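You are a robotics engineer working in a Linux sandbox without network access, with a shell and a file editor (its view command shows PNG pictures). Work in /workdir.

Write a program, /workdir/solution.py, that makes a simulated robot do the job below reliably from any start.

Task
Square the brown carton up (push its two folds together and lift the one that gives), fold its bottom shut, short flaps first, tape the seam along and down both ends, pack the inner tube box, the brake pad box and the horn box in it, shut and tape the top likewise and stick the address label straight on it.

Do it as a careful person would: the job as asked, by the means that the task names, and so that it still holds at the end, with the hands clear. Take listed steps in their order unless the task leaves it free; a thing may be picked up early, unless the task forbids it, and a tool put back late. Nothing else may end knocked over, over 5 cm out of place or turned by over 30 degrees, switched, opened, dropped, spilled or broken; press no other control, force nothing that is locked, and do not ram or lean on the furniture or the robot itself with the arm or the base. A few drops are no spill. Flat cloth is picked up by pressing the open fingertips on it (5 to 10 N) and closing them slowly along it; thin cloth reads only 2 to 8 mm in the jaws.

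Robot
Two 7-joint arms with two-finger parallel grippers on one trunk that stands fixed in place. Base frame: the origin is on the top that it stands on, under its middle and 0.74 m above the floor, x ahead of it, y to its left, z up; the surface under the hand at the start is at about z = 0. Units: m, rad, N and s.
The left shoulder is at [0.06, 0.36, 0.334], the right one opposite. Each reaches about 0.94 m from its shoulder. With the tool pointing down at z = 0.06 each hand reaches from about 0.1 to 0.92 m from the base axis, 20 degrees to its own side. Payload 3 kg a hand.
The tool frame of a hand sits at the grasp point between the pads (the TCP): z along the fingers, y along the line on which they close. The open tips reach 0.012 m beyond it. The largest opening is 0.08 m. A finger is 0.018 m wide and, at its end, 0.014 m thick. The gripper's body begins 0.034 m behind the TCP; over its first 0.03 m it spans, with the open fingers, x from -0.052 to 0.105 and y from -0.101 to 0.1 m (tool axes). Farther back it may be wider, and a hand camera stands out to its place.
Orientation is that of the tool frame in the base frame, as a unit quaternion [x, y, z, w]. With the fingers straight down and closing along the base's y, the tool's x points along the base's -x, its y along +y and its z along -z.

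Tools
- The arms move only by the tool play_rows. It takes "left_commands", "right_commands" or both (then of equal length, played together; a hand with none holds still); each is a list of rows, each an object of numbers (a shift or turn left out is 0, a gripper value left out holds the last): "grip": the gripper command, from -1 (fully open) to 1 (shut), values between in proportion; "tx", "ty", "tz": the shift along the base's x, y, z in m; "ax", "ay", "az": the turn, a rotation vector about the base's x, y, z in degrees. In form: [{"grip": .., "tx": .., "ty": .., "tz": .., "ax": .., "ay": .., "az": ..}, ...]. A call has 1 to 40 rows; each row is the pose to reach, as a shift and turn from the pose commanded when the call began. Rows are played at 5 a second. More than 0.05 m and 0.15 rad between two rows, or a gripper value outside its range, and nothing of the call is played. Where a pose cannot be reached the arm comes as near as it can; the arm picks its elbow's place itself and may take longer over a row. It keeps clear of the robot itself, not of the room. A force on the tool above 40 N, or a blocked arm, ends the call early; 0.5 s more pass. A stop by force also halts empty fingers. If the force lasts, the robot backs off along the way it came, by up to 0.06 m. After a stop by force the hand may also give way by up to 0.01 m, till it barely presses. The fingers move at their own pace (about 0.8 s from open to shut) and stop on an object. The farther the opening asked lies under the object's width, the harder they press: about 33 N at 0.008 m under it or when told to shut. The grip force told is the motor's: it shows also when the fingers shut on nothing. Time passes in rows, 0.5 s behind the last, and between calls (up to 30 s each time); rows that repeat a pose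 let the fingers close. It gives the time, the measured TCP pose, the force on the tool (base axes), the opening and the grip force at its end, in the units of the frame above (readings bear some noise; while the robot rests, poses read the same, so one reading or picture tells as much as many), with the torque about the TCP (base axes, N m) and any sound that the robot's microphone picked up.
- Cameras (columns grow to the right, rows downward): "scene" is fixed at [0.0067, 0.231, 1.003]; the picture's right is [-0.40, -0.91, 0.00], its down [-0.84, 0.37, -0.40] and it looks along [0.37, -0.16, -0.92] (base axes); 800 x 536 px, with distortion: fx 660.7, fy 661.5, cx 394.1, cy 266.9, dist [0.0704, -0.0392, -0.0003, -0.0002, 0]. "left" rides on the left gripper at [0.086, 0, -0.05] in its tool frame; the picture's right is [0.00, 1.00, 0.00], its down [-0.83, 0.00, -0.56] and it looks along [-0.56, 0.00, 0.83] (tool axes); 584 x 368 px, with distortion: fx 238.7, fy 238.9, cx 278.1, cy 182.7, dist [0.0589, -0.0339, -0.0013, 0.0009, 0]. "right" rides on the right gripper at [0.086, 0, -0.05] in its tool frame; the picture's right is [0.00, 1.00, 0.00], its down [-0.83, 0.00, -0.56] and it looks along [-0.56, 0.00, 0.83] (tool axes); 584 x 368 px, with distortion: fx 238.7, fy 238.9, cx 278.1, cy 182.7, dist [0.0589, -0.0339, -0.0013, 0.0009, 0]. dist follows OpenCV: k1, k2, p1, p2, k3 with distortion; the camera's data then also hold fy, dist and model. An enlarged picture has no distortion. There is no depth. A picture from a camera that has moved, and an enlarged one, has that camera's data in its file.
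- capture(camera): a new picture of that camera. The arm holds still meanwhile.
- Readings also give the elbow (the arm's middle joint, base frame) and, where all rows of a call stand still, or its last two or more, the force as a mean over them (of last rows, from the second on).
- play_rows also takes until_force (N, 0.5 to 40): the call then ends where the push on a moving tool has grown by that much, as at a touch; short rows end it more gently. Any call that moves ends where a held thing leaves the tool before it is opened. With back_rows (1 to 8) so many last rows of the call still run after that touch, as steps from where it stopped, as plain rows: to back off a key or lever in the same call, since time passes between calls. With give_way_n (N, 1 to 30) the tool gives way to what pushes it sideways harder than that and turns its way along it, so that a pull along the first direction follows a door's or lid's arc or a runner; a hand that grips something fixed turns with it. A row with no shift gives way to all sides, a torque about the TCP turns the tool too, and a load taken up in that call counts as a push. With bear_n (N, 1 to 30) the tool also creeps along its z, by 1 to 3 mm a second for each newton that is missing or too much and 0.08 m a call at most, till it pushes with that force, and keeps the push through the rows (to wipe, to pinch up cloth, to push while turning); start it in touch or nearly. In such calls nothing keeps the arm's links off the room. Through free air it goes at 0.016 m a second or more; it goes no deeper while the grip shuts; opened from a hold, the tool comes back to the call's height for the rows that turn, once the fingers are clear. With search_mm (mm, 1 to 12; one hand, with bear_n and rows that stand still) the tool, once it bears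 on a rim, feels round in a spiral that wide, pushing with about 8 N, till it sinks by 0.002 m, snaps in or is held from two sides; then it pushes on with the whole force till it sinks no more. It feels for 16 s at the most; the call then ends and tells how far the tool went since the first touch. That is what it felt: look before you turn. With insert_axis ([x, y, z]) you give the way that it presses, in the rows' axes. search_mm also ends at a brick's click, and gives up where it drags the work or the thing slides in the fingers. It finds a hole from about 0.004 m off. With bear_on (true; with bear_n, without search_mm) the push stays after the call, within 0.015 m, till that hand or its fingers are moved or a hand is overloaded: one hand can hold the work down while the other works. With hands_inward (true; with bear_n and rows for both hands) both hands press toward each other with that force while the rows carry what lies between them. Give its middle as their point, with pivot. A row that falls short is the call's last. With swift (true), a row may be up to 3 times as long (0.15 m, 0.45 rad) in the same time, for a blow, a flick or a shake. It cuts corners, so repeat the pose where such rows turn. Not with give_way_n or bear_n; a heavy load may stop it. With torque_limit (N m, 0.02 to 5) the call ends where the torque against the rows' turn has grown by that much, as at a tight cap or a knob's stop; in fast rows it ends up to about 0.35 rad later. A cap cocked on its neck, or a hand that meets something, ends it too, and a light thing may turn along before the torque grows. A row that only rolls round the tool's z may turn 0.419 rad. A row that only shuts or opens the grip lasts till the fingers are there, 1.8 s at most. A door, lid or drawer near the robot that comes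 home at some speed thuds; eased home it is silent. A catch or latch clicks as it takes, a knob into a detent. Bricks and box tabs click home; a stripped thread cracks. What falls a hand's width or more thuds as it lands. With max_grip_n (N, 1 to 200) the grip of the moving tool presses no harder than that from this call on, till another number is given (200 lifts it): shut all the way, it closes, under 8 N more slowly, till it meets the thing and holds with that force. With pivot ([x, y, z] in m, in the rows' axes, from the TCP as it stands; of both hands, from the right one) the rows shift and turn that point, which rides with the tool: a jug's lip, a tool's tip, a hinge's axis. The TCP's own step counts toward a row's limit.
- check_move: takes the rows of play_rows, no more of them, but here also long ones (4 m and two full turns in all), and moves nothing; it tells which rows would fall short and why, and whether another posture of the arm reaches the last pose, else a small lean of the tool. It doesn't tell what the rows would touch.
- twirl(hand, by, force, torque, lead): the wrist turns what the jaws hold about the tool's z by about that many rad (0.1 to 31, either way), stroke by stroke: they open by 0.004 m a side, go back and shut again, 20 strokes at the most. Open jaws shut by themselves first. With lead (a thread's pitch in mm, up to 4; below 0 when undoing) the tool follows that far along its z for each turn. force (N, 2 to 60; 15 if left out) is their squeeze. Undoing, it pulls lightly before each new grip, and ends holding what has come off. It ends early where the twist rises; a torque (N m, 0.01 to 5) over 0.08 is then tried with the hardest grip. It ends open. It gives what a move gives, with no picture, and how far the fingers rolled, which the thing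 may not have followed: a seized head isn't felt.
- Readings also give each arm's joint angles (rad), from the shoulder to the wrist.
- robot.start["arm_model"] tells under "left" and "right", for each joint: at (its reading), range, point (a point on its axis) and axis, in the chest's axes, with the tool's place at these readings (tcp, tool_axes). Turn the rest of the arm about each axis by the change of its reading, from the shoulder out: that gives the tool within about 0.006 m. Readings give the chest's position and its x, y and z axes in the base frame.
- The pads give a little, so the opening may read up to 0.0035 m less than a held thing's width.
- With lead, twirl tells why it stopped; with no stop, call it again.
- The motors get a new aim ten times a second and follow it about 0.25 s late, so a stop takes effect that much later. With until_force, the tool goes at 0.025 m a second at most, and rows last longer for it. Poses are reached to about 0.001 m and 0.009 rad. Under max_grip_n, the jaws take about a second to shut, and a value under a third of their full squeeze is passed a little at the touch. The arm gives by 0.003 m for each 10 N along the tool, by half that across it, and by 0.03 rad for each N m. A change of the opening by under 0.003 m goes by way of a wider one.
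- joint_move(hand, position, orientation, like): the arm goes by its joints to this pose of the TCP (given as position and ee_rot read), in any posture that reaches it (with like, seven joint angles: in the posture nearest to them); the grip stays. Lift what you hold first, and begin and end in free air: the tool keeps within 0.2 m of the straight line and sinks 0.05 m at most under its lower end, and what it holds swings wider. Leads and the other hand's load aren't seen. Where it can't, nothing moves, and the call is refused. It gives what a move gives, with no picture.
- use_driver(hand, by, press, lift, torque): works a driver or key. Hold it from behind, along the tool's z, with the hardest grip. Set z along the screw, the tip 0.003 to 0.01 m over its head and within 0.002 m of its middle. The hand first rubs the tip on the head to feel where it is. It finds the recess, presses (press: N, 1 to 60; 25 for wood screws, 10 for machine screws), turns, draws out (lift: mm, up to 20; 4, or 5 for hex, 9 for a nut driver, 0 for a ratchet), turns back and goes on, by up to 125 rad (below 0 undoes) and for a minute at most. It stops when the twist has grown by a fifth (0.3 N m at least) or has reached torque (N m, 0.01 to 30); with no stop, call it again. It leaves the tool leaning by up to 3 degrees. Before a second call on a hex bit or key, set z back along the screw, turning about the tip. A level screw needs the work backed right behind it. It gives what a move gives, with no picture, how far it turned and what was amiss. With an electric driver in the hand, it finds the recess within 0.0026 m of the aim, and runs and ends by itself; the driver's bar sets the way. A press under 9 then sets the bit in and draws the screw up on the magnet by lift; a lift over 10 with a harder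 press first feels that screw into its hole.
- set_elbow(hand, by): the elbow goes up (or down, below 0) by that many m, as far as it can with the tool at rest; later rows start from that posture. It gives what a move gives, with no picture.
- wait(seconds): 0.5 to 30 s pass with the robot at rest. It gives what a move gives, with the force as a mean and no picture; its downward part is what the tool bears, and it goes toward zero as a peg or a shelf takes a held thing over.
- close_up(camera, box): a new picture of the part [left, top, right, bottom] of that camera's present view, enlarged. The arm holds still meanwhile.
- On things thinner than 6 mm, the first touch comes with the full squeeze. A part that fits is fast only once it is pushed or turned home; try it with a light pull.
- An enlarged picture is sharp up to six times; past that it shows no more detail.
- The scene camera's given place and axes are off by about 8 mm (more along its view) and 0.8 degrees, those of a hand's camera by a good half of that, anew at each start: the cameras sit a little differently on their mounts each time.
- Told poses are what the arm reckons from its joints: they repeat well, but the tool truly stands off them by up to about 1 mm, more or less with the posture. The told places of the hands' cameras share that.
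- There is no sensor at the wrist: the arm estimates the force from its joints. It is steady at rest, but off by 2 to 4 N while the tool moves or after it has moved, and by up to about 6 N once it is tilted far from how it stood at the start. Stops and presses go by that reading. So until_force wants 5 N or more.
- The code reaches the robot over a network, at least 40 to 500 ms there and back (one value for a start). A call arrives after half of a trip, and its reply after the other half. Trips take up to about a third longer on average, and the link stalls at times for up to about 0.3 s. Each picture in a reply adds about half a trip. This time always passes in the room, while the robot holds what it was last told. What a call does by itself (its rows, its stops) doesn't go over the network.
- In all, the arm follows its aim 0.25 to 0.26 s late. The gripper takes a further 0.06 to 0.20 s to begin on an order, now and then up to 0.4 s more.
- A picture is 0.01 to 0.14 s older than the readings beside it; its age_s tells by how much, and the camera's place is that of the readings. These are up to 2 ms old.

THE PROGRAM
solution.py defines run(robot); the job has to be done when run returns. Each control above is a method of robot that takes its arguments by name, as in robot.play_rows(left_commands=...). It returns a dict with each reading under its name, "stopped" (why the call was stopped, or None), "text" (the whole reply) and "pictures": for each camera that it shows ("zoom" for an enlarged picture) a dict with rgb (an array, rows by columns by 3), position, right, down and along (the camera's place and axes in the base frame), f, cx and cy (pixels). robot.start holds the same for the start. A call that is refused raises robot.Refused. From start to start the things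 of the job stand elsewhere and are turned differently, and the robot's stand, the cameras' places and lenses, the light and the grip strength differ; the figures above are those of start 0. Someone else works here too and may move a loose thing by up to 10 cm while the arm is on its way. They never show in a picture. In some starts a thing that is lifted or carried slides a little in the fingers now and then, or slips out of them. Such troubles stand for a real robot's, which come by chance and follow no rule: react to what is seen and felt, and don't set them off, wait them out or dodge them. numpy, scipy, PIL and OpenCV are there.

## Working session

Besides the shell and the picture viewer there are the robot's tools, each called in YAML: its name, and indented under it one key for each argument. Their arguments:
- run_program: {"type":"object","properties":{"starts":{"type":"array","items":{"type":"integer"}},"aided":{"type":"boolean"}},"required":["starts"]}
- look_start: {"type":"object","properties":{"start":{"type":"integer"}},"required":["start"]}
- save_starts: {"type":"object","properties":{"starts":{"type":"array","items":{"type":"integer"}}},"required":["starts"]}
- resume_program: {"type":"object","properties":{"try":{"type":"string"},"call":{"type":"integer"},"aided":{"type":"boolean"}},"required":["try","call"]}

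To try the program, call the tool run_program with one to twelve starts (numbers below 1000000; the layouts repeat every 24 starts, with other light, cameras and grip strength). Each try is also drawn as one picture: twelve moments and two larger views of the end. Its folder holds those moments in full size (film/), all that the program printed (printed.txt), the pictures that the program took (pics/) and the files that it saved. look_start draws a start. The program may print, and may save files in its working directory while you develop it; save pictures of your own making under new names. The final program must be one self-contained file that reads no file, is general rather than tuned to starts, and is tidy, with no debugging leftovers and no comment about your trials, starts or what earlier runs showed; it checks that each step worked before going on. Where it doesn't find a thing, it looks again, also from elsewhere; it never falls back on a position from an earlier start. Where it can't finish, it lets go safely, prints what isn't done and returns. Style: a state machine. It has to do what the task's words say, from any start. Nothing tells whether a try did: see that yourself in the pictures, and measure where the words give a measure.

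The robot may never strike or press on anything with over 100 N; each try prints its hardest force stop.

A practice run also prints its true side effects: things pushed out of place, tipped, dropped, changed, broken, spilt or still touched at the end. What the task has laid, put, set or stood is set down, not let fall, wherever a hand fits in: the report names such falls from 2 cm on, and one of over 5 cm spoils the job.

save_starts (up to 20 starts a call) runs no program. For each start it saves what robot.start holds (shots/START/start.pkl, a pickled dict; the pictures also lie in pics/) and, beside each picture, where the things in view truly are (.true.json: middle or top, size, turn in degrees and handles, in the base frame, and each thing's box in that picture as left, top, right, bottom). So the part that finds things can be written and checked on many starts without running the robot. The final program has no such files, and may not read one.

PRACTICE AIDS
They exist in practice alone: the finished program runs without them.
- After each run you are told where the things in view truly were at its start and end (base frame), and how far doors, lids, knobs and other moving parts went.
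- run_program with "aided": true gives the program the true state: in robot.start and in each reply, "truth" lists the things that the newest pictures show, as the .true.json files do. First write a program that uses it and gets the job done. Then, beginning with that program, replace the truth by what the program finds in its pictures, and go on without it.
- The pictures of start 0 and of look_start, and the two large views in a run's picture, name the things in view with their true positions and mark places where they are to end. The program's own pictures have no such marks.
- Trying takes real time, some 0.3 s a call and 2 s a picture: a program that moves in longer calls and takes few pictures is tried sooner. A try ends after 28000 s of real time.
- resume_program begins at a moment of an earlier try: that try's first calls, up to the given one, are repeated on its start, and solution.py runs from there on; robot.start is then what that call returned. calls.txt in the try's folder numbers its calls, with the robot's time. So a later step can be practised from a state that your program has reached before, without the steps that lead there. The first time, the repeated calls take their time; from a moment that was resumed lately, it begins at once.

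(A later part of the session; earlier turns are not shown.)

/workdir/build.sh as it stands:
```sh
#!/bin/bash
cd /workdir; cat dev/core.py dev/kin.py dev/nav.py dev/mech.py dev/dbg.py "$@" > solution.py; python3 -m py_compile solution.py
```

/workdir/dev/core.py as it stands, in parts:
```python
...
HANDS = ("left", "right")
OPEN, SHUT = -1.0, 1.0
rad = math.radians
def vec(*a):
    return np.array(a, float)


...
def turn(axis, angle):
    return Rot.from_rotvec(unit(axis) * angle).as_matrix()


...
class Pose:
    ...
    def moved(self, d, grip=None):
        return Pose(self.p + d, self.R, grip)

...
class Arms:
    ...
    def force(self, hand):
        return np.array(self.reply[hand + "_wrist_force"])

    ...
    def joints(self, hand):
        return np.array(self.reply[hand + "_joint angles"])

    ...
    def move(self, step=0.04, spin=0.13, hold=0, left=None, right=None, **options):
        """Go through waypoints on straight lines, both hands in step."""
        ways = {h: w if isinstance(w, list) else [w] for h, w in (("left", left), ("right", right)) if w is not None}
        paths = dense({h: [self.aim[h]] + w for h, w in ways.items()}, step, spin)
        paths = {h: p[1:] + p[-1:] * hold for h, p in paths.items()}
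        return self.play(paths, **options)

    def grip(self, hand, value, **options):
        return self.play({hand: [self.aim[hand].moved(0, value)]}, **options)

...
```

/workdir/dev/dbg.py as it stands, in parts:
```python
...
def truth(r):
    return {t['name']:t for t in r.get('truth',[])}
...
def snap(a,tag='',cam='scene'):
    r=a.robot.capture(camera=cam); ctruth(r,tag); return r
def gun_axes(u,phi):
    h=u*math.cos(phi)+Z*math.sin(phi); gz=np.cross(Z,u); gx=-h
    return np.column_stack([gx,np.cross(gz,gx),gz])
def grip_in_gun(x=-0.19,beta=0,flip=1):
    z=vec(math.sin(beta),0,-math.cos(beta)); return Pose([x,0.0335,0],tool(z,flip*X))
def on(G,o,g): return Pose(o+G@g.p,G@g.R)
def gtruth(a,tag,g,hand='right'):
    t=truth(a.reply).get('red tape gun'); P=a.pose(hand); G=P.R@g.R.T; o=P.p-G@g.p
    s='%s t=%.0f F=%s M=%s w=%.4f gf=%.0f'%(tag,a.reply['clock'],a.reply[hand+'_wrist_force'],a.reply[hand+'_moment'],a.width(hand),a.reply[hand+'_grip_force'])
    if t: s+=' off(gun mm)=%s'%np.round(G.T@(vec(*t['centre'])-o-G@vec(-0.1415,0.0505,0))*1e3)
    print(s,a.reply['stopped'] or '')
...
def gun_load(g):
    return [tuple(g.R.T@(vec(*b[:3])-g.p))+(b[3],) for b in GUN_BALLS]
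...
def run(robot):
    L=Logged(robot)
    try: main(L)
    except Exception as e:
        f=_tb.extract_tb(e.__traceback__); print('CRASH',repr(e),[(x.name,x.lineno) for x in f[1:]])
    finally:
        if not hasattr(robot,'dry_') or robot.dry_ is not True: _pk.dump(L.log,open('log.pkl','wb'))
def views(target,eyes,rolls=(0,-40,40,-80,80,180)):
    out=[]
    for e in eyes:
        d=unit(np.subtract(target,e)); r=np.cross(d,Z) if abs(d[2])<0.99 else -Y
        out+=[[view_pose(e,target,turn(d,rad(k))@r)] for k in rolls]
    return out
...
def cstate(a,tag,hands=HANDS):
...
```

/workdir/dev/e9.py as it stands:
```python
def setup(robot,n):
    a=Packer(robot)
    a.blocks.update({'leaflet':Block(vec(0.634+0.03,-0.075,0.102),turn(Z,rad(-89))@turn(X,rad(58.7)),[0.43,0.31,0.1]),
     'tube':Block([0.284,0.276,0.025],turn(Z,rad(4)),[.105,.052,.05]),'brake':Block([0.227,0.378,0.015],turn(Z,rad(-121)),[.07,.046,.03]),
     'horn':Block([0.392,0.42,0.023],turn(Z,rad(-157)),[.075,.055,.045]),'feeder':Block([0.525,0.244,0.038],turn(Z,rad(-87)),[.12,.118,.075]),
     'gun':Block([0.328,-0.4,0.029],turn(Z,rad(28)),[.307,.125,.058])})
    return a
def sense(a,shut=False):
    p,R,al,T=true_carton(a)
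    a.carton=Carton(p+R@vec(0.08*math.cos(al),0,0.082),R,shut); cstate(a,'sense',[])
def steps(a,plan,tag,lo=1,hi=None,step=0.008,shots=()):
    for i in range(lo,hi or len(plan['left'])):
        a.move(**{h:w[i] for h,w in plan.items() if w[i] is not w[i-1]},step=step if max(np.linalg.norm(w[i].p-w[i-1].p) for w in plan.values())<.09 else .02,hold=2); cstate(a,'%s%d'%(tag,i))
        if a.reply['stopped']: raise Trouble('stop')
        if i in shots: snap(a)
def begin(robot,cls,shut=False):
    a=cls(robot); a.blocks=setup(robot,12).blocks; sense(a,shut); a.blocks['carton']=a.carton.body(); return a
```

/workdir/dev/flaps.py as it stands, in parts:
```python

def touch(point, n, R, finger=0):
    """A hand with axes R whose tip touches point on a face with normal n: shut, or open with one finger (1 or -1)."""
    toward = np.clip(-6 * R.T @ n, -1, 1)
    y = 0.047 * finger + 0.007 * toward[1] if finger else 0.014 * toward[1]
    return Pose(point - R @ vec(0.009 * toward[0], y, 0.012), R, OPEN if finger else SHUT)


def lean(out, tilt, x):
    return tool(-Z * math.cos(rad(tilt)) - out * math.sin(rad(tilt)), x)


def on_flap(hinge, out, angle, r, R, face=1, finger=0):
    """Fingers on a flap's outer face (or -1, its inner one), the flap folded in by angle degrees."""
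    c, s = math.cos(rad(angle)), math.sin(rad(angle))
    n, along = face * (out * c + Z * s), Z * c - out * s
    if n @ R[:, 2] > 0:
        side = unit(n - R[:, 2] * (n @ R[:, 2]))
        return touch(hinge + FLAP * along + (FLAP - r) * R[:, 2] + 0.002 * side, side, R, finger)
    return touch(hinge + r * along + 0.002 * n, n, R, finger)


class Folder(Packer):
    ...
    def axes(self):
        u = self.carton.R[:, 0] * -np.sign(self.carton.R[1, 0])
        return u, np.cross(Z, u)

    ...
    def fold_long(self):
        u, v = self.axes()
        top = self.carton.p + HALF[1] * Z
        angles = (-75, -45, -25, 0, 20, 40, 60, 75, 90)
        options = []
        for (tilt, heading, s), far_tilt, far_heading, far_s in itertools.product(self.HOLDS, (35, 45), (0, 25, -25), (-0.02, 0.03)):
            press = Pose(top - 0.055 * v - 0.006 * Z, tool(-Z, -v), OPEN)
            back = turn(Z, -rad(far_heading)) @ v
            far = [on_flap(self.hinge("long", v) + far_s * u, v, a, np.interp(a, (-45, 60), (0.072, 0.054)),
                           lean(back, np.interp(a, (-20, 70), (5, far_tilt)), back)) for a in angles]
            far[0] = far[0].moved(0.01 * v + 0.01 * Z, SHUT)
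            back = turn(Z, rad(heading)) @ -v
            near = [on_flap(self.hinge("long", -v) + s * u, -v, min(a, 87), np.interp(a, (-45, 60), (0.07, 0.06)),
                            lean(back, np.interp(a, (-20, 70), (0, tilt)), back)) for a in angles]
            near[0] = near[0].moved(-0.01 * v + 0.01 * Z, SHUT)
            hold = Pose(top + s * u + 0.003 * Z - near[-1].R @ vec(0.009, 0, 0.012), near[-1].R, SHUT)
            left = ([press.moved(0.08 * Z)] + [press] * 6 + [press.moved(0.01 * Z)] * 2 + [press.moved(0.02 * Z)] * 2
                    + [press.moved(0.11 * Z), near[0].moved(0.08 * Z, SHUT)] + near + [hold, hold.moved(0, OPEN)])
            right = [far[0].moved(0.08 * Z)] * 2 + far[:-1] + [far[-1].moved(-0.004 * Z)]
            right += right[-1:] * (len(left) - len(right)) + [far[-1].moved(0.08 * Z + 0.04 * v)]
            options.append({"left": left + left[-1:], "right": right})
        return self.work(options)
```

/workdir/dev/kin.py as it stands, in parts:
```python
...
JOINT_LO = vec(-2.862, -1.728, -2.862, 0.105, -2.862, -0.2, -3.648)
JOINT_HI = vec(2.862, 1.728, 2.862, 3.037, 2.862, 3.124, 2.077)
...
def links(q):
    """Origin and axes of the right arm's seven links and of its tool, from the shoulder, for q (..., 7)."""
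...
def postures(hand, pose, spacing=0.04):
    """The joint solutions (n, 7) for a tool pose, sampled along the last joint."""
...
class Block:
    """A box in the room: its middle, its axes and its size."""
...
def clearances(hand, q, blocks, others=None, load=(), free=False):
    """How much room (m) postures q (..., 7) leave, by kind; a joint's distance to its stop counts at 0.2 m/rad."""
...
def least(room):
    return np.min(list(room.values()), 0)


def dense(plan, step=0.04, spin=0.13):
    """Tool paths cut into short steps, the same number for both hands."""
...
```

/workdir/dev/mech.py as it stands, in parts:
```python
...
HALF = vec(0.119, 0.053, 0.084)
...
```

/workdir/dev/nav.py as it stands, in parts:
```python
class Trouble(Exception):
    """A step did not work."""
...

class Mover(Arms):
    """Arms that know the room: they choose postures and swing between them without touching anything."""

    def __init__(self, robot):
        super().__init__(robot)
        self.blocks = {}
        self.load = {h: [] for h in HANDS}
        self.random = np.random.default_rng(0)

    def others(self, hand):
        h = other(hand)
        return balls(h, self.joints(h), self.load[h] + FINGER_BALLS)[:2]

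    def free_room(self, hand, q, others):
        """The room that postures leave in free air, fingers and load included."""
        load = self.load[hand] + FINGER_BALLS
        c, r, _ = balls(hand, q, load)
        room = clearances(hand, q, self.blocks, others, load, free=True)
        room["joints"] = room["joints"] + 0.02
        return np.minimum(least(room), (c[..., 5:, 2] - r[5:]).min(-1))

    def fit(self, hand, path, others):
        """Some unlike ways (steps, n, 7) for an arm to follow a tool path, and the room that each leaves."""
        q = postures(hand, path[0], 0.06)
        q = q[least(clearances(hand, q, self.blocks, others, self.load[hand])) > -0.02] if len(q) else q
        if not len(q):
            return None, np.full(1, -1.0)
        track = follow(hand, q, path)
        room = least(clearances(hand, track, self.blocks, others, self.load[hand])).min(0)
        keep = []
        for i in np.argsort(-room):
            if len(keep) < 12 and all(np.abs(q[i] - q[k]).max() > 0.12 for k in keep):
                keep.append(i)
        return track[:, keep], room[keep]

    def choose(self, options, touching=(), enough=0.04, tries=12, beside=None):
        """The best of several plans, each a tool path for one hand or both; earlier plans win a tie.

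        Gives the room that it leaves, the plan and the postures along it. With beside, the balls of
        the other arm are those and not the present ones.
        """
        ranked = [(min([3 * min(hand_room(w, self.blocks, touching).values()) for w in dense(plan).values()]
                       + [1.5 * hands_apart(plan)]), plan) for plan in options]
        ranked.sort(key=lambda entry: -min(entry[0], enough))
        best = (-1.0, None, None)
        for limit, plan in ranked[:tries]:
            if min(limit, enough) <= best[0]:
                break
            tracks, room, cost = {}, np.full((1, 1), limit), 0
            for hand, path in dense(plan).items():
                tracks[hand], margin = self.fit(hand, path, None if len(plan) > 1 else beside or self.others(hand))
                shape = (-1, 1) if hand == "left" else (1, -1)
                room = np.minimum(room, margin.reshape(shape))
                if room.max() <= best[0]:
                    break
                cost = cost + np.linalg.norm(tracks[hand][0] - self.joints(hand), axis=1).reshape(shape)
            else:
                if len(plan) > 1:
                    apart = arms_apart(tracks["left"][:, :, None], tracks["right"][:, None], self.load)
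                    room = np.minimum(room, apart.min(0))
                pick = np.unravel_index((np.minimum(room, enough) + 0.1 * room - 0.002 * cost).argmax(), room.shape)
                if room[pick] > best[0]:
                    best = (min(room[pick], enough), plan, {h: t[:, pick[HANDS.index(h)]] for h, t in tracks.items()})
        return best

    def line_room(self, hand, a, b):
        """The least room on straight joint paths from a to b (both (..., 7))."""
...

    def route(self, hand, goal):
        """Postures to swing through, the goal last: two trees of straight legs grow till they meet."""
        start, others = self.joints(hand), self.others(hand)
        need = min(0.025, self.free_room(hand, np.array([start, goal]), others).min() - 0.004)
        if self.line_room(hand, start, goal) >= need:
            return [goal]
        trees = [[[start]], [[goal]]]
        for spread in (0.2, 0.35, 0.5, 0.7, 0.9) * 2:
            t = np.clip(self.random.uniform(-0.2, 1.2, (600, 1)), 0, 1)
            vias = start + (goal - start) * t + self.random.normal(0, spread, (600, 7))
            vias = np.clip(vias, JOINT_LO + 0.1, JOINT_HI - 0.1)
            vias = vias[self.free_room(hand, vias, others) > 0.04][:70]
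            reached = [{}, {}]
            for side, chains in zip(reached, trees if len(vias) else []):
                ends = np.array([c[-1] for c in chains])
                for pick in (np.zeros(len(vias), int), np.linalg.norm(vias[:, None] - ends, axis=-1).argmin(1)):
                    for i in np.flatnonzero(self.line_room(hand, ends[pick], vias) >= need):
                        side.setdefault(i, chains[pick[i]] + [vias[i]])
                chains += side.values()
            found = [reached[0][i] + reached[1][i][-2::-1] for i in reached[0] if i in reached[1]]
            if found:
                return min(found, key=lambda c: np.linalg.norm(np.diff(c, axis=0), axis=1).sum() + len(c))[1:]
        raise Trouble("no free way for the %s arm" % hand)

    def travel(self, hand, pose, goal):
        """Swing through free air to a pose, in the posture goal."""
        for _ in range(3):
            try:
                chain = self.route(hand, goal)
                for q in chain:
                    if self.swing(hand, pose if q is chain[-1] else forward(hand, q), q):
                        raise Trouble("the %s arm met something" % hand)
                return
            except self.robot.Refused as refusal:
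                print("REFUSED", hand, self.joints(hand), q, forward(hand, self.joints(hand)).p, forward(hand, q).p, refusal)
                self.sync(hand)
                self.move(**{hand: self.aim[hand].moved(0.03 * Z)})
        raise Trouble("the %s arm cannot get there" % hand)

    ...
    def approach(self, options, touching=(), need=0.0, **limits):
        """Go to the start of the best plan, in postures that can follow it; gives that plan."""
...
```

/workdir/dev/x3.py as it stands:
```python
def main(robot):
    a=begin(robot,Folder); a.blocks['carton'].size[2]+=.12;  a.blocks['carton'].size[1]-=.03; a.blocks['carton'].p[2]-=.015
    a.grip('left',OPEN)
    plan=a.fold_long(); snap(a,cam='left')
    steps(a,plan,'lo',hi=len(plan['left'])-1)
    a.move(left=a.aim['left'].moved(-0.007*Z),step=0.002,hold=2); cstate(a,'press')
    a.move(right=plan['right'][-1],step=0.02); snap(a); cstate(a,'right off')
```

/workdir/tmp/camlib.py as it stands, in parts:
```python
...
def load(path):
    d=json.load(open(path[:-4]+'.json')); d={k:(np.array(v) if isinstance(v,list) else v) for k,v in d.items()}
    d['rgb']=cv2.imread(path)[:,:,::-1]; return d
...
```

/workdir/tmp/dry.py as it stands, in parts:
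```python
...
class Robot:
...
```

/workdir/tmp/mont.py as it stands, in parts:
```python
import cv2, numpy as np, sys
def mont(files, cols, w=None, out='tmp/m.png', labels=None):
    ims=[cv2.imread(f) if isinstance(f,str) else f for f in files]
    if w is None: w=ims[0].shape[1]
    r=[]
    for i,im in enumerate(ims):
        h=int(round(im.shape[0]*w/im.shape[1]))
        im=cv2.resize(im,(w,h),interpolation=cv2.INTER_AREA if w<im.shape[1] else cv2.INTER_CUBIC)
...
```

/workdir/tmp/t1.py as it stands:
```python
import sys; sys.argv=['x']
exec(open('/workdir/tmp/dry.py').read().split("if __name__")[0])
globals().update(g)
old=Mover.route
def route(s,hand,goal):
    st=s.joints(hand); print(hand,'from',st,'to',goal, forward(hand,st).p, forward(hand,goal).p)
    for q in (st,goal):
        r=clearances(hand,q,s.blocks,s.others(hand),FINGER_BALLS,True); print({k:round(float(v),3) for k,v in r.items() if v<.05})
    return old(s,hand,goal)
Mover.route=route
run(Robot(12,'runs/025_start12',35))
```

```bash
cd /workdir && python3 - <<'EOF'
s=open('dev/flaps.py').read()
i=s.index('def touch('); j=s.index('def lean(')
s=s[:i]+'''def touch(point, n, R):
    """Shut fingers with axes R that touch a face with normal n, the middle of their tip over point."""
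    return Pose(point + n * (np.abs(n @ R) @ (0.009, 0.014, 0)) - 0.012 * R[:, 2], R, SHUT)


'''+s[j:]
s=s.replace("R, face=1, finger=0):","R, face=1):").replace("side, side, R, finger)","side, side, R)").replace("0.002 * n, n, R, finger)","0.002 * n, n, R)")
s=s.replace("np.interp(a, (-45, 60), (0.072, 0.054))","np.interp(a, (0, 60), (0.066, 0.052))").replace("np.interp(a, (-45, 60), (0.07, 0.06))","np.interp(a, (0, 60), (0.066, 0.056))")
s=s.replace('''            hold = Pose(top + s * u + 0.003 * Z - near[-1].R @ vec(0.009, 0, 0.012), near[-1].R, SHUT)
''','''            hold = near[-1].moved(0.033 * v, OPEN)
''').replace("near + [hold, hold.moved(0, OPEN)])","near + [near[-1].moved(0, OPEN), hold])")
s=s.replace("far[-1].moved(-0.004 * Z)","far[-1].moved(-0.006 * Z)")
open('dev/flaps.py','w').write(s)
EOF
./build.sh dev/flaps.py dev/e9.py dev/x3.py && time python3 tmp/dry.py 12 runs/025_start12 35 | cut -c1-200 | grep -v '^lo[0-9]' | head -2
```

```text
sense t=159 c=[281  5 132] yaw-90.6 up-1:0 al=88 bB=-51 fB=-50 lB=70 rB=66 
approach #10 25 apart 34 arms 26 |l self 25@37/42 pole 37@27/42 hand at carton 40 |r self 30@13/42 carton 86@17/42 hand at carton 28
real	0m11.108s
user	0m9.511s
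sys	0m0.767s
```

resume_program:
  try: "runs/025_start12"
  call: 82
  aided: true

```text
start 12: the program ran to its end; ended at 255 s after 37 calls; force stops 0; side effects: pc carton back bottom is still touched; pc carton front bottom is still touched; picture: runs/030_start12/film.png
truly, at the start (base frame, m): brown carton middle [0.371, 0.019, 0.002], turned -94.0 degrees; inner tube box middle [0.284, 0.276, 0.025], turned 4.0 degrees; brown carton inside top [0.327, 0.022, 0.084], turned -94.0 degrees; brake pad box middle [0.227, 0.378, 0.015], turned -121.0 degrees; horn box middle [0.392, 0.42, 0.023], turned -157.0 degrees; address label middle [0.499, 0.243, 0.075], turned -87.0 degrees; carton leaflet middle [0.634, -0.075, 0.133], turned -89.0 degrees; brown carton front top flap middle [0.462, 0.014, 0.002], turned to 0.0 degrees (shut 90.0, open 0.0); brown carton left top flap middle [0.461, 0.049, 0.008], turned to 0.0 degrees (shut 90.0, open 0.0); brown carton back top flap middle [0.452, -0.146, 0.011], turned to 0.0 degrees (shut 90.0, open 0.0); brown carton left wall middle [0.373, 0.054, 0.008], turned to 2.0 degrees (shut 90.0, open 0.0); brown carton back wall middle [0.361, -0.14, 0.011], turned to 178.0 degrees (shut 90.0, open 0.0); label feeder middle [0.525, 0.244, 0.038], turned -87.0 degrees; brown carton left bottom flap middle [0.286, 0.06, 0.008], turned to 0.0 degrees (shut 90.0, open 0.0); brown carton front bottom flap middle [0.28, 0.025, 0.002], turned to 0.0 degrees (shut 90.0, open 0.0); brown carton back bottom flap middle [0.27, -0.134, 0.011], turned to 0.0 degrees (shut 90.0, open 0.0)
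truly, at the end (base frame, m): brown carton middle [0.198, 0.007, 0.132], turned -90.0 degrees; inner tube box middle [0.284, 0.276, 0.025], turned 4.0 degrees; brown carton inside top [0.28, 0.007, 0.176], turned -90.0 degrees; brake pad box middle [0.227, 0.378, 0.015], turned -121.0 degrees; horn box middle [0.392, 0.42, 0.023], turned -157.0 degrees; address label middle [0.499, 0.243, 0.075], turned -87.0 degrees; brown carton right bottom flap middle [0.282, -0.072, 0.178], turned to 90.0 degrees (shut 90.0, open 0.0); brown carton back bottom flap middle [0.321, 0.002, 0.182], turned to 90.3 degrees (shut 90.0, open 0.0); brown carton front bottom flap middle [0.239, 0.007, 0.182], turned to 90.3 degrees (shut 90.0, open 0.0); brown carton right wall middle [0.28, -0.112, 0.131], turned to 87.8 degrees (shut 90.0, open 0.0); brown carton back wall middle [0.361, 0.002, 0.132], turned to 92.2 degrees (shut 90.0, open 0.0); brown carton left bottom flap middle [0.278, 0.081, 0.178], turned to 90.0 degrees (shut 90.0, open 0.0); brown carton right top flap middle [0.28, -0.112, 0.044], turned to -0.0 degrees (shut 90.0, open 0.0); brown carton back top flap middle [0.361, 0.002, 0.04], turned to 1.1 degrees (shut 90.0, open 0.0); brown carton left wall middle [0.279, 0.121, 0.132], turned to 87.8 degrees (shut 90.0, open 0.0); brown carton front top flap middle [0.198, 0.007, 0.04], turned to 0.9 degrees (shut 90.0, open 0.0)
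truly, parts that move: brown carton front top flap turns from 90 (shut) to 0 (open) degrees: 0 at the start, 0 to 2.2 on the way, 0.9 at the end; brown carton left top flap turns from 90 (shut) to 0 (open) degrees: 0 at the start, 0 to 0 on the way, 0 at the end; brown carton back top flap turns from 90 (shut) to 0 (open) degrees: 0 at the start, -0.1 to 1.1 on the way, 1.1 at the end; brown carton left wall turns from 90 (shut) to 0 (open) degrees: 2 at the start, 2 to 87.8 on the way, 87.8 at the end; brown carton back wall turns from 90 (shut) to 0 (open) degrees: 178 at the start, 92.2 to 178 on the way, 92.2 at the end; brown carton left bottom flap turns from 90 (shut) to 0 (open) degrees: 0 at the start, 0 to 101 on the way, 90 at the end; brown carton front bottom flap turns from 90 (shut) to 0 (open) degrees: 0 at the start, -50.4 to 90.3 on the way, 90.3 at the end; brown carton back bottom flap turns from 90 (shut) to 0 (open) degrees: 0 at the start, -50.7 to 90.3 on the way, 90.3 at the end
1 up-1:0 al=88 bB=-51 fB=-50 lB=101 rB=101 
lo3 t=209 Fl=[-2 -1 5] Fr=[3 1 1] c=[280  3 131] yaw-90.1 up-1:0 al=88 bB=-48 fB=-50 lB=101 rB=101 
lo4 t=211 Fl=[-2 -1 5] Fr=[ 2 -1 0] c=[280  3 131] yaw-90.2 up-1:0 al=88 bB=-27 fB=-50 lB=101 rB=101 
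lo5 t=213 Fl=[-3 0 5] Fr=[1 1 0] c=[280  4 132] yaw-90.0 up-1:1 al=88 bB=-3 fB=-50 lB=101 rB=101 
lo6 t=214 Fl=[-2 0 5] Fr=[3 0 0] c=[280  4 132] yaw-89.8 up-1:1 al=88 bB=18 fB=-50 lB=101 rB=101 
lo7 t=216 Fl=[-2 -2 2] Fr=[1 0 2] c=[279  4 131] yaw-89.7 up-1:0 al=88 bB=37 fB=-50 fT=2 lB=93 rB=93 
lo8 t=218 Fl=[-1 -1 2] Fr=[4 0 5] c=[279  4 131] yaw-89.7 up-1:0 al=88 bB=54 fB=-50 fT=2 lB=93 rB=93 
lo9 t=220 Fl=[-1 -1 0] Fr=[3 0 7] c=[278  4 131] yaw-89.7 up-1:0 al=88 bB=69 fB=-50 fT=2 lB=88 rB=89 
lo10 t=222 Fl=[-1 -1 0] Fr=[ 4 1 15] c=[278  4 131] yaw-89.5 up-1:0 al=88 bB=90 fB=-50 fT=2 lB=90 rB=90 
lo11 t=224 Fl=[0 0 0] Fr=[ 4 1 15] c=[278  5 131] yaw-89.5 up-1:0 al=88 bB=90 fB=-50 fT=2 lB=90 rB=90 
lo12 t=227 Fl=[0 0 1] Fr=[ 4 0 16] c=[278  5 131] yaw-89.6 up-1:0 al=88 bB=90 fB=-50 fT=2 lB=90 rB=90 
lo13 t=231 Fl=[-1 0 0] Fr=[ 3 -1 16] c=[278  5 131] yaw-89.6 up-1:0 al=88 bB=90 fB=-50 fT=2 lB=90 rB=90 
lo14 t=233 Fl=[-2 0 1] Fr=[ 3 0 15] c=[278  5 131] yaw-89.6 up-1:0 al=88 bB=90 fB=-46 fT=2 lB=90 rB=90 
lo15 t=235 Fl=[-2 -1 1] Fr=[ 4 0 15] c=[279  5 131] yaw-89.7 up-1:0 al=88 bB=90 fB=-26 fT=2 lB=90 rB=90 
lo16 t=237 Fl=[-3 -1 -1] Fr=[ 5 0 15] c=[279  5 131] yaw-89.7 up-1:0 al=88 bB=90 fT=2 lB=90 rB=90 
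lo17 t=239 Fl=[-2 1 -1] Fr=[ 5 0 15] c=[279  5 131] yaw-89.7 up-1:0 al=88 bB=90 fB=20 fT=2 lB=90 rB=90 
lo18 t=241 Fl=[-3 0 0] Fr=[ 5 0 15] c=[279  5 131] yaw-89.6 up-1:0 al=88 bB=90 fB=40 lB=90 rB=90 
lo19 t=243 Fl=[-3 3 4] Fr=[ 4 0 16] c=[278  5 131] yaw-89.7 up-1:0 al=88 bB=90 fB=59 lB=90 rB=90 
lo20 t=244 Fl=[-5 1 4] Fr=[ 5 1 14] c=[279  5 131] yaw-89.5 up-1:0 al=88 bB=90 fB=72 lB=90 rB=90 
lo21 t=246 Fl=[-4 2 6] Fr=[ 5 0 14] c=[279  5 131] yaw-89.7 up-1:0 al=88 bB=90 fB=86 lB=90 rB=90 
lo22 t=248 Fl=[-2 2 2] Fr=[ 4 1 14] c=[278  5 131] yaw-89.7 up-1:0 al=88 bB=90 fB=87 fT=2 lB=90 rB=90 
lo23 t=250 Fl=[-5 0 5] Fr=[ 4 1 14] c=[279  5 131] yaw-89.7 up-1:0 al=88 bB=90 fB=86 lB=90 rB=90 
press t=252 Fl=[-4 5 13] Fr=[ 3 1 14] c=[279  5 131] yaw-89.6 up-1:0 al=88 bB=90 fB=90 lB=90 rB=90 
 C[0.198, 0.007, 0.132] yaw-90.0 tilt90 sz[0.23, 0.101, 0.004] rBf=90 bBf=90 fBf=90 rw=87 bw=92 lBf=90 rtf=0 btf=1 lw=87 ftf=0
right off t=254 Fl=[-2 3 13] Fr=[ 1 0 -1] c=[279  5 132] yaw-89.7 up-1:0 al=88 bB=90 fB=90 lB=90 rB=90
```

```bash
cd /workdir
tail -2 runs/030_start12/calls.txt; python3 tmp/mont.py tmp/m.png 3 500 $(ls runs/004_start22/pics/*zoom.png | head -6)
```

```text
118 254.1 s play_rows
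119 254.4 s capture
```

View /workdir/tmp/m.png

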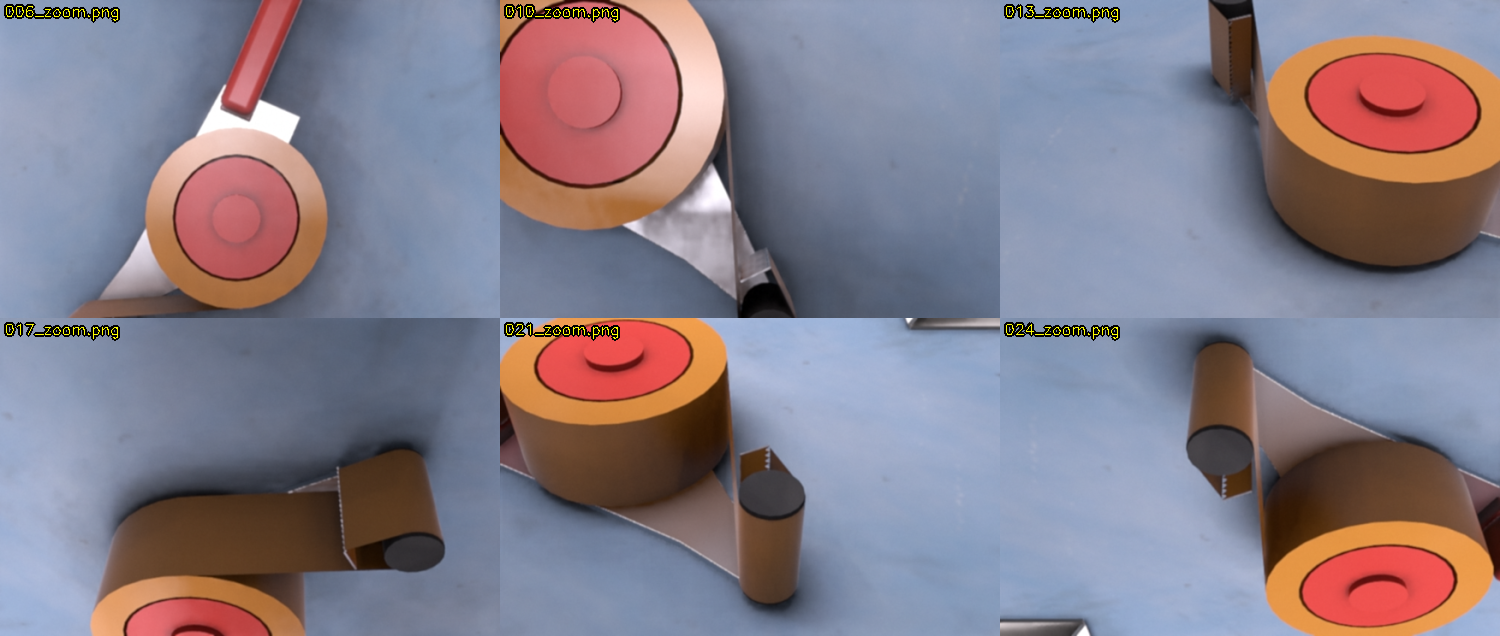

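```bash
cd /workdir && python3 - <<'EOF'
s=open('dev/nav.py').read()
s=s.replace('''    def fit(self, hand, path, others):
        """Some unlike ways (steps, n, 7) for an arm to follow a tool path, and the room that each leaves."""''','''    def fit(self, hand, path, others, until):
        """Some unlike ways (steps, n, 7) for an arm to follow a tool path, and the room that each leaves."""''')
s=s.replace('''        room = least(clearances(hand, track, self.blocks, others, self.load[hand])).min(0)
        keep = []''','''        room = clearances(hand, track, self.blocks, others, self.load[hand])
        if others is not None:
            room["other arm"][until:] = 1
        room = least(room).min(0)
        keep = []''')
s=s.replace("tries=12, beside=None):","tries=12, shared=None):")
s=s.replace('''With beside, the balls of
        the other arm are those and not the present ones.''','''With shared, the resting
        arm stays where it is for only so many waypoints.''')
s=s.replace('''                tracks[hand], margin = self.fit(hand, path, None if len(plan) > 1 else beside or self.others(hand))
''','''                until = len(dense({hand: plan[hand][:shared]})[hand])
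                tracks[hand], margin = self.fit(hand, path, None if len(plan) > 1 else self.others(hand), until)
''')
open('dev/nav.py','w').write(s)
open('dev/e9.py','a').write('''
def tstate(a,tag,hands=HANDS):
    cstate(a,tag,hands)
    for t in a.reply.get('truth',[]):
        if 'tape' in t['name'] and 'gun' not in t['name']: print('   ',t)
    for k,v in a.reply.items():
        if 'sound' in k or 'heard' in k: print('   ',k,v)
GRIP=grip_in_gun(-0.187,rad(-12),-1); GRIP.p[2]=0.002
def fetch(a):
    t=truth(a.reply)['red tape gun']
    G=turn(Z,rad(t['yaw'])); o=vec(*t['centre'])+G@vec(0.1415,-0.0505,0); P=on(G,o,GRIP)
    a.grip('right',OPEN)
    w=a.approach([{'right':[P.moved(-0.06*P.R[:,2]),P,P.moved(0.1*Z+0.05*X)]}],touching=['gun'],need=-0.01)['right']
    a.move(right=P); a.grip('right',SHUT); gtruth(a,'shut',GRIP)
    a.move(right=P.moved(0.03*Z),step=0.01); a.move(right=w[2],step=0.02,hold=3); gtruth(a,'lift',GRIP)
    del a.blocks['gun']; a.load['right']=gun_load(GRIP)
def gun_at(a,s,z,f,lat=0):
    u,v=a.axes(); return on(gun_axes(u,rad(f)),a.carton.p+u*s+v*lat+Z*(HALF[1]+z),GRIP)
''')
EOF
cat > dev/x4.py <<'EOF'
def main(robot):
    a=begin(robot,Folder); a.blocks['carton']=Block(a.carton.p-0.04*Z,a.carton.R,[.238,.186,.168])
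    a.approach([{'right':w} for w in views([.33,-.4,.03],[(.42,-.4,.35),(.45,-.35,.35)])]); snap(a,cam='right')
    if 'red tape gun' not in truth(a.reply): a.reply['truth']=[dict(name='red tape gun',centre=[.328,-.4,.029],yaw=28)]
    fetch(a); L=0.131
    W=[gun_at(a,*w) for w in [(-L-0.03,0.06,95),(-L-0.02,-0.05,95),(-L,-0.05,95),(-L,0.012,95),(-0.08,0.012,90),(0.06,0.012,60),(L,0.012,35),(L,-0.055,30),(L+0.02,-0.055,55)]]
    a.approach([{'right':W}],need=-0.01,shared=5)
    a.move(right=W[1],step=0.02,hold=2); a.robot.capture(camera='scene'); gtruth(a,'near',GRIP)
    for d in (-0.004,0,0.003,0.006,0.009):
        a.move(right=gun_at(a,-L+d,-0.05,95),step=0.005,hold=4); tstate(a,'d%.3f'%d)
        if a.force('right')[1]>8: break
    print(a.reply['text'][:1500])
    for z in (-0.04,-0.02,0):
        a.move(right=gun_at(a,-L+d,z,95),step=0.005,hold=3); tstate(a,'z%.3f'%z); gtruth(a,'',GRIP)
    snap(a)
    a.move(right=gun_at(a,-L,0.012,95),step=0.004,hold=3); tstate(a,'corner')
    for s in (-0.119,-0.1,-0.08):
        a.move(right=gun_at(a,s,0.009,92),step=0.005,hold=3); tstate(a,'s%.3f'%s); gtruth(a,'',GRIP)
    snap(a); snap(a,cam='left')
EOF
./build.sh dev/flaps.py dev/e9.py dev/x4.py && time python3 tmp/dry.py 12 runs/030_start12 -1 | cut -c1-200 | grep  'approach\|CRASH\|SHORT'
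```

```text
approach #0 40 apart 1000 |r wall 67@0/1 self 86@0/1 hand at leaflet 170
CRASH Trouble('no free way for the right arm') [('main', 827), ('approach', 508), ('enter', 500), ('travel', 477), ('route', 471)]
real	0m5.698s
user	0m5.309s
sys	0m0.442s
```

```bash
cd /workdir && sed -i "s#run(Robot(12,'runs/025_start12',35))#run(Robot(12,'runs/030_start12',-1))#" tmp/t1.py && python3 tmp/t1.py | head -12 | cut -c1-220
```

```text
sense t=254 c=[279  5 132] yaw-89.7 up-1:0 al=88 bB=90 fB=90 lB=90 rB=90 
approach #0 40 apart 1000 |r wall 67@0/1 self 86@0/1 hand at leaflet 170
right from [-0.288  1.143  1.531  1.73  -0.482  1.894 -2.08 ] to [-0.888  0.237  0.85   2.097 -0.156  1.768  0.072] [0.358 0.027 0.28 ] [ 0.437 -0.4    0.252]
{'self': 0.033, 'other arm': 0.045}
{}
CRASH Trouble('no free way for the right arm') [('main', 827), ('approach', 508), ('enter', 500), ('travel', 477), ('route', 9), ('route', 471)]
```

```bash
cd /workdir && python3 - <<'EOF'
s=open('dev/nav.py').read()
i=s.index('    def route('); j=s.index('    def travel(')
s=s[:i]+'''    def route(self, hand, goal):
        """Postures to swing through, the goal last: two trees of straight legs grow till they meet."""
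        start = self.joints(hand)
        need = min(0.025, self.free_room(hand, np.array([start, goal]), self.others(hand)).min() - 0.004)
        if self.line_room(hand, start, goal) >= need:
            return [goal]
        trees = [[[start]], [[goal]]]
        for i in range(60):
            grown, facing = trees[i % 2], trees[1 - i % 2]
            aims = start + (goal - start) * self.random.uniform(0, 1, (40, 1))
            aims = np.clip(aims + self.random.normal(0, 0.5 + i / 60, (40, 7)), JOINT_LO + 0.1, JOINT_HI - 0.1)
            stems = [grown[k] for k in nearest(aims, grown)]
            roots = np.array([chain[-1] for chain in stems])
            tips = roots + (aims - roots) * self.random.uniform(0.1, 0.7, (40, 1))
            good = (self.line_room(hand, roots, tips) >= need) & (self.free_room(hand, tips, self.others(hand)) > 0.03)
            new = [stems[k] + [tips[k]] for k in np.flatnonzero(good)]
            if not new:
                continue
            grown += new
            mates = [facing[k] for k in nearest(tips[good], facing)]
            met = self.line_room(hand, tips[good], np.array([chain[-1] for chain in mates])) >= need
            found = [self.shorten(hand, (new[k] + mates[k][::-1])[::-1 if i % 2 else 1], need)
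                     for k in np.flatnonzero(met)[:5]]
            if found:
                return min(found, key=lambda c: np.linalg.norm(np.diff(c, axis=0), axis=1).sum() + len(c))[1:]
        raise Trouble("no free way for the %s arm" % hand)

    def shorten(self, hand, chain, need):
        out, i = [chain[0]], 0
        while i < len(chain) - 1:
            free = self.line_room(hand, chain[i], np.array(chain[i + 1:])) >= need
            i += 1 + max(np.flatnonzero(free), default=0)
            out.append(chain[i])
        return out

'''+s[j:]
s=s.replace('''class Mover(Arms):''','''def nearest(postures, chains):
    return np.linalg.norm(postures[:, None] - np.array([chain[-1] for chain in chains]), axis=-1).argmin(1)


class Mover(Arms):''')
open('dev/nav.py','w').write(s)
s=open('tmp/t1.py').read()
s=s.replace("return old(s,hand,goal)","import time; t=time.time(); c=old(s,hand,goal); print('legs',len(c),round(time.time()-t,1)); return c")
open('tmp/t1.py','w').write(s)
EOF
./build.sh dev/flaps.py dev/e9.py dev/x4.py && python3 tmp/t1.py | grep 'legs\|approach\|CRASH\|SHORT\|{'| cut -c1-220
```

```text
approach #0 40 apart 1000 |r wall 67@0/1 self 86@0/1 hand at leaflet 170
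{'self': 0.033, 'other arm': 0.045}
{}
CRASH Trouble('no free way for the right arm') [('main', 842), ('approach', 523), ('enter', 515), ('travel', 492), ('route', 9), ('route', 478)]
```

```bash
cd /workdir && cat > tmp/t2.py <<'EOF'
import sys; sys.argv=['x']
exec(open('/workdir/tmp/dry.py').read().split("if __name__")[0])
globals().update(g)
def route(s,hand,goal):
    st=s.joints(hand); o=s.others(hand)
    print(s.free_room(hand,np.array([st,goal]),o))
    q=st+(goal-st)*np.linspace(0,1,9)[:,None]
    print(s.free_room(hand,q,o)); print(links(q)[-1][0][:,2]+.334)
    print(s.line_room(hand,st,q), s.line_room(hand,q,goal))
    raise SystemExit
Mover.route=route
run(Robot(12,'runs/030_start12',-1))
EOF
python3 tmp/t2.py
```

```text
sense t=254 c=[279  5 132] yaw-89.7 up-1:0 al=88 bB=90 fB=90 lB=90 rB=90 
approach #0 40 apart 1000 |r wall 67@0/1 self 86@0/1 hand at leaflet 170
[0.033 0.067]
[0.033 0.026 0.026 0.033 0.046 0.057 0.051 0.053 0.067]
[0.28  0.264 0.25  0.24  0.233 0.231 0.234 0.241 0.252]
[0.033 0.026 0.025 0.025 0.025 0.025 0.025 0.025 0.025] [0.025 0.025 0.026 0.033 0.046 0.051 0.051 0.053 0.067]
```

```bash
cd /workdir && python3 - <<'EOF'
s=open('dev/nav.py').read()
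s=s.replace('''        room["joints"] = room["joints"] + 0.02
''','''        room["joints"], room["self"] = room["joints"] + 0.02, room["self"] + 0.012
''')
s=s.replace('''            grown, facing = trees[i % 2], trees[1 - i % 2]
''','''            grown, facing = trees[i % 2], trees[1 - i % 2]
            need = min(need, 0.03 - i / 3000)
''')
s=s.replace("self.others(hand)) > 0.03)","self.others(hand)) > need + 0.005)")
open('dev/nav.py','w').write(s)
EOF
./build.sh dev/flaps.py dev/e9.py dev/x4.py && python3 tmp/t1.py | grep 'legs\|approach\|CRASH\|SHORT\|{'| cut -c1-220
```

```text
approach #0 40 apart 1000 |r wall 67@0/1 self 86@0/1 hand at leaflet 170
{'self': 0.033, 'other arm': 0.045}
{}
legs 1 0.0
approach #0 6 apart 1000 |r joints 10@0/6 other arm 18@0/6 hand at gun 2
{}
{'joints': 0.01, 'self': 0.032, 'gun': 0.018, 'other arm': 0.018}
legs 1 0.0
approach #0 19 apart 1000 |r other arm -68@15/26 self 65@17/26 hand at carton 77
{'joints': 0.029, 'self': 0.036, 'other arm': 0.04}
{'other arm': 0.046}
legs 2 0.4
```

resume_program:
  try: "runs/030_start12"
  call: 119
  aided: true

```text
start 12: the program ran to its end; ended at 305 s after 28 calls; force stops 0; side effects: pc carton back bottom is still touched; pc carton front bottom is still touched; pc gun is still touched; picture: runs/031_start12/film.png
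truly, at the start (base frame, m): brown carton middle [0.371, 0.019, 0.002], turned -94.0 degrees; inner tube box middle [0.284, 0.276, 0.025], turned 4.0 degrees; brown carton inside top [0.327, 0.022, 0.084], turned -94.0 degrees; brake pad box middle [0.227, 0.378, 0.015], turned -121.0 degrees; horn box middle [0.392, 0.42, 0.023], turned -157.0 degrees; address label middle [0.499, 0.243, 0.075], turned -87.0 degrees; carton leaflet middle [0.634, -0.075, 0.133], turned -89.0 degrees; brown carton front top flap middle [0.462, 0.014, 0.002], turned to 0.0 degrees (shut 90.0, open 0.0); brown carton left top flap middle [0.461, 0.049, 0.008], turned to 0.0 degrees (shut 90.0, open 0.0); brown carton back top flap middle [0.452, -0.146, 0.011], turned to 0.0 degrees (shut 90.0, open 0.0); brown carton left wall middle [0.373, 0.054, 0.008], turned to 2.0 degrees (shut 90.0, open 0.0); brown carton back wall middle [0.361, -0.14, 0.011], turned to 178.0 degrees (shut 90.0, open 0.0); label feeder middle [0.525, 0.244, 0.038], turned -87.0 degrees; brown carton left bottom flap middle [0.286, 0.06, 0.008], turned to 0.0 degrees (shut 90.0, open 0.0); brown carton front bottom flap middle [0.28, 0.025, 0.002], turned to 0.0 degrees (shut 90.0, open 0.0); brown carton back bottom flap middle [0.27, -0.134, 0.011], turned to 0.0 degrees (shut 90.0, open 0.0)
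truly, at the end (base frame, m): brown carton middle [0.198, 0.006, 0.131], turned -90.0 degrees; inner tube box middle [0.284, 0.276, 0.025], turned 4.0 degrees; brown carton inside top [0.279, 0.007, 0.176], turned -90.0 degrees; brake pad box middle [0.227, 0.378, 0.015], turned -121.0 degrees; horn box middle [0.392, 0.42, 0.023], turned -157.0 degrees; address label middle [0.499, 0.243, 0.075], turned -87.0 degrees; brown carton right bottom flap middle [0.281, -0.073, 0.178], turned to 90.0 degrees (shut 90.0, open 0.0); brown carton back bottom flap middle [0.32, 0.001, 0.182], turned to 90.3 degrees (shut 90.0, open 0.0); red tape gun middle [0.278, 0.14, 0.335], turned -90.0 degrees; brown carton front bottom flap middle [0.238, 0.006, 0.182], turned to 90.3 degrees (shut 90.0, open 0.0); brown carton right wall middle [0.28, -0.113, 0.131], turned to 87.8 degrees (shut 90.0, open 0.0); brown carton back wall middle [0.361, 0.001, 0.131], turned to 92.2 degrees (shut 90.0, open 0.0); brown carton front top flap middle [0.198, 0.006, 0.04], turned to 0.9 degrees (shut 90.0, open 0.0); carton leaflet middle [0.634, -0.075, 0.133], turned -89.0 degrees; label feeder middle [0.525, 0.244, 0.038], turned -87.0 degrees
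truly, parts that move: brown carton front top flap turns from 90 (shut) to 0 (open) degrees: 0 at the start, 0 to 2.2 on the way, 0.9 at the end; brown carton left top flap turns from 90 (shut) to 0 (open) degrees: 0 at the start, 0 to 0 on the way, 0 at the end; brown carton back top flap turns from 90 (shut) to 0 (open) degrees: 0 at the start, -0.1 to 1.1 on the way, 0.9 at the end; brown carton left wall turns from 90 (shut) to 0 (open) degrees: 2 at the start, 2 to 87.8 on the way, 87.8 at the end; brown carton back wall turns from 90 (shut) to 0 (open) degrees: 178 at the start, 92.2 to 178 on the way, 92.2 at the end; brown carton left bottom flap turns from 90 (shut) to 0 (open) degrees: 0 at the start, 0 to 101 on the way, 90 at the end; brown carton front bottom flap turns from 90 (shut) to 0 (open) degrees: 0 at the start, -50.4 to 90.3 on the way, 90.3 at the end; brown carton back bottom flap turns from 90 (shut) to 0 (open) degrees: 0 at the start, -50.7 to 90.3 on the way, 90.3 at the end
ition: [0.283, -0.0535, 0.1982]
left_ee_rot: [-0.25, 0.944, 0.054, 0.21]
left_wrist_force: [-0.6, -0.3, 10.4]
left_mean force: [-0.55, -0.13, 10.27]
left_moment: [0.0, -0.18, 0.02]
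left_width: 0.08
left_grip_force: 0.0
left_joint angles: [-0.429, -0.318, 1.628, 2.454, -0.173, 0.737, 1.841]
left_elbow: [-0.0001, 0.242, 0.6331]
right_position: [0.2811, 0.1799, 0.3184]
right_ee_rot: [-0.025, -0.629, 0.023, 0.777]
right_wrist_force: [-0.5, 8.7, -4.4]
right_mean force: [-0.24, 8.43, -4.45]
right_moment: [0.77, 0.12, 0.52]
right_width: 0.0219
right_grip_force: 31.8
right_joint angles: [0.216, 1.021, 0.892, 1.48, 0.773, 1.89, 1.168]
right_elbow: [0.3361, -0.234, 0.455]
right joints allow a turn about the tool's z of: [0.873, -5.236]
chest position: [0.0001, -0.0, 0.3341]
chest axes: [[1.0, 0.0, 0.0001], [0.0, 1.0, -0.0001], [-0.0001, 0.0001, 1.0]]
heard: rip
z-0.040 t=291 Fl=[-1 -1 10] Fr=[ 1 9 -5] c=[279  4 131] yaw-89.7 up-1:0 al=88 bB=90 fB=90 lB=90 rB=90 
 t=291 F=[0.7, 9.0, -4.7] M=[0.78, -0.08, 0.65] w=0.0219 gf=32 off(gun mm)=[0. 0. 0.] 
z-0.020 t=293 Fl=[-1 -1 10] Fr=[-2 8 -7] c=[279  4 132] yaw-89.7 up-1:0 al=88 bB=90 fB=90 lB=90 rB=90 
 t=293 F=[-2.4, 7.9, -7.3] M=[0.82, 0.43, 0.45] w=0.0219 gf=32 off(gun mm)=[-0.  1.  0.] 
z0.000 t=295 Fl=[-2 0 10] Fr=[-2 7 -5] c=[279  4 131] yaw-89.7 up-1:0 al=88 bB=90 fB=90 lB=90 rB=90 
 t=295 F=[-2.1, 7.3, -4.6] M=[0.56, 0.27, 0.51] w=0.0219 gf=32 off(gun mm)=[-0. -0.  0.] 
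 C[0.198, 0.006, 0.131] yaw-90.0 tilt90 sz[0.23, 0.101, 0.004] rBf=90 bBf=90 fBf=90 rw=87 bw=92 lBf=90 rtf=0 btf=0 lw=87 ftf=0
corner t=298 Fl=[-1 0 11] Fr=[ 0 6 -5] c=[279  4 131] yaw-89.7 up-1:0 al=88 bB=90 fB=90 lB=90 rB=90 
s-0.119 t=300 Fl=[-2 0 10] Fr=[-2 6 -3] c=[279  4 131] yaw-89.7 up-1:0 al=88 bB=90 fB=90 lB=90 rB=90 
 t=300 F=[-2.4, 6.2, -2.7] M=[0.19, 0.15, 0.55] w=0.0219 gf=32 off(gun mm)=[-0.  1.  0.] 
s-0.100 t=302 Fl=[-2 0 10] Fr=[-1 5 2] c=[279  4 131] yaw-89.7 up-1:0 al=88 bB=90 fB=90 lB=90 rB=90 
    heard rip
 t=302 F=[-0.8, 5.0, 1.8] M=[-0.06, 0.22, 0.42] w=0.0219 gf=32 off(gun mm)=[ 0.  1. -0.] 
s-0.080 t=304 Fl=[-1 0 11] Fr=[0 6 3] c=[279  4 131] yaw-89.7 up-1:0 al=88 bB=90 fB=90 lB=90 rB=90 
    heard rip
 t=304 F=[0.3, 5.8, 2.7] M=[0.01, 0.03, 0.58] w=0.0219 gf=32 off(gun mm)=[ 0. -0. -0.] 
 C[0.198, 0.006, 0.131] yaw-90.0 tilt90 sz[0.23, 0.101, 0.004] rBf=90 bBf=90 fBf=90 rw=87 bw=92 lBf=90 rtf=0 btf=0 lw=87
 C[0.198, 0.006, 0.131] yaw-90.0 tilt90 sz[0.23, 0.101, 0.004] rBf=90 bBf=90 fBf=90 rw=87 bw=92 rtf=0 btf=0 ftf=0
```

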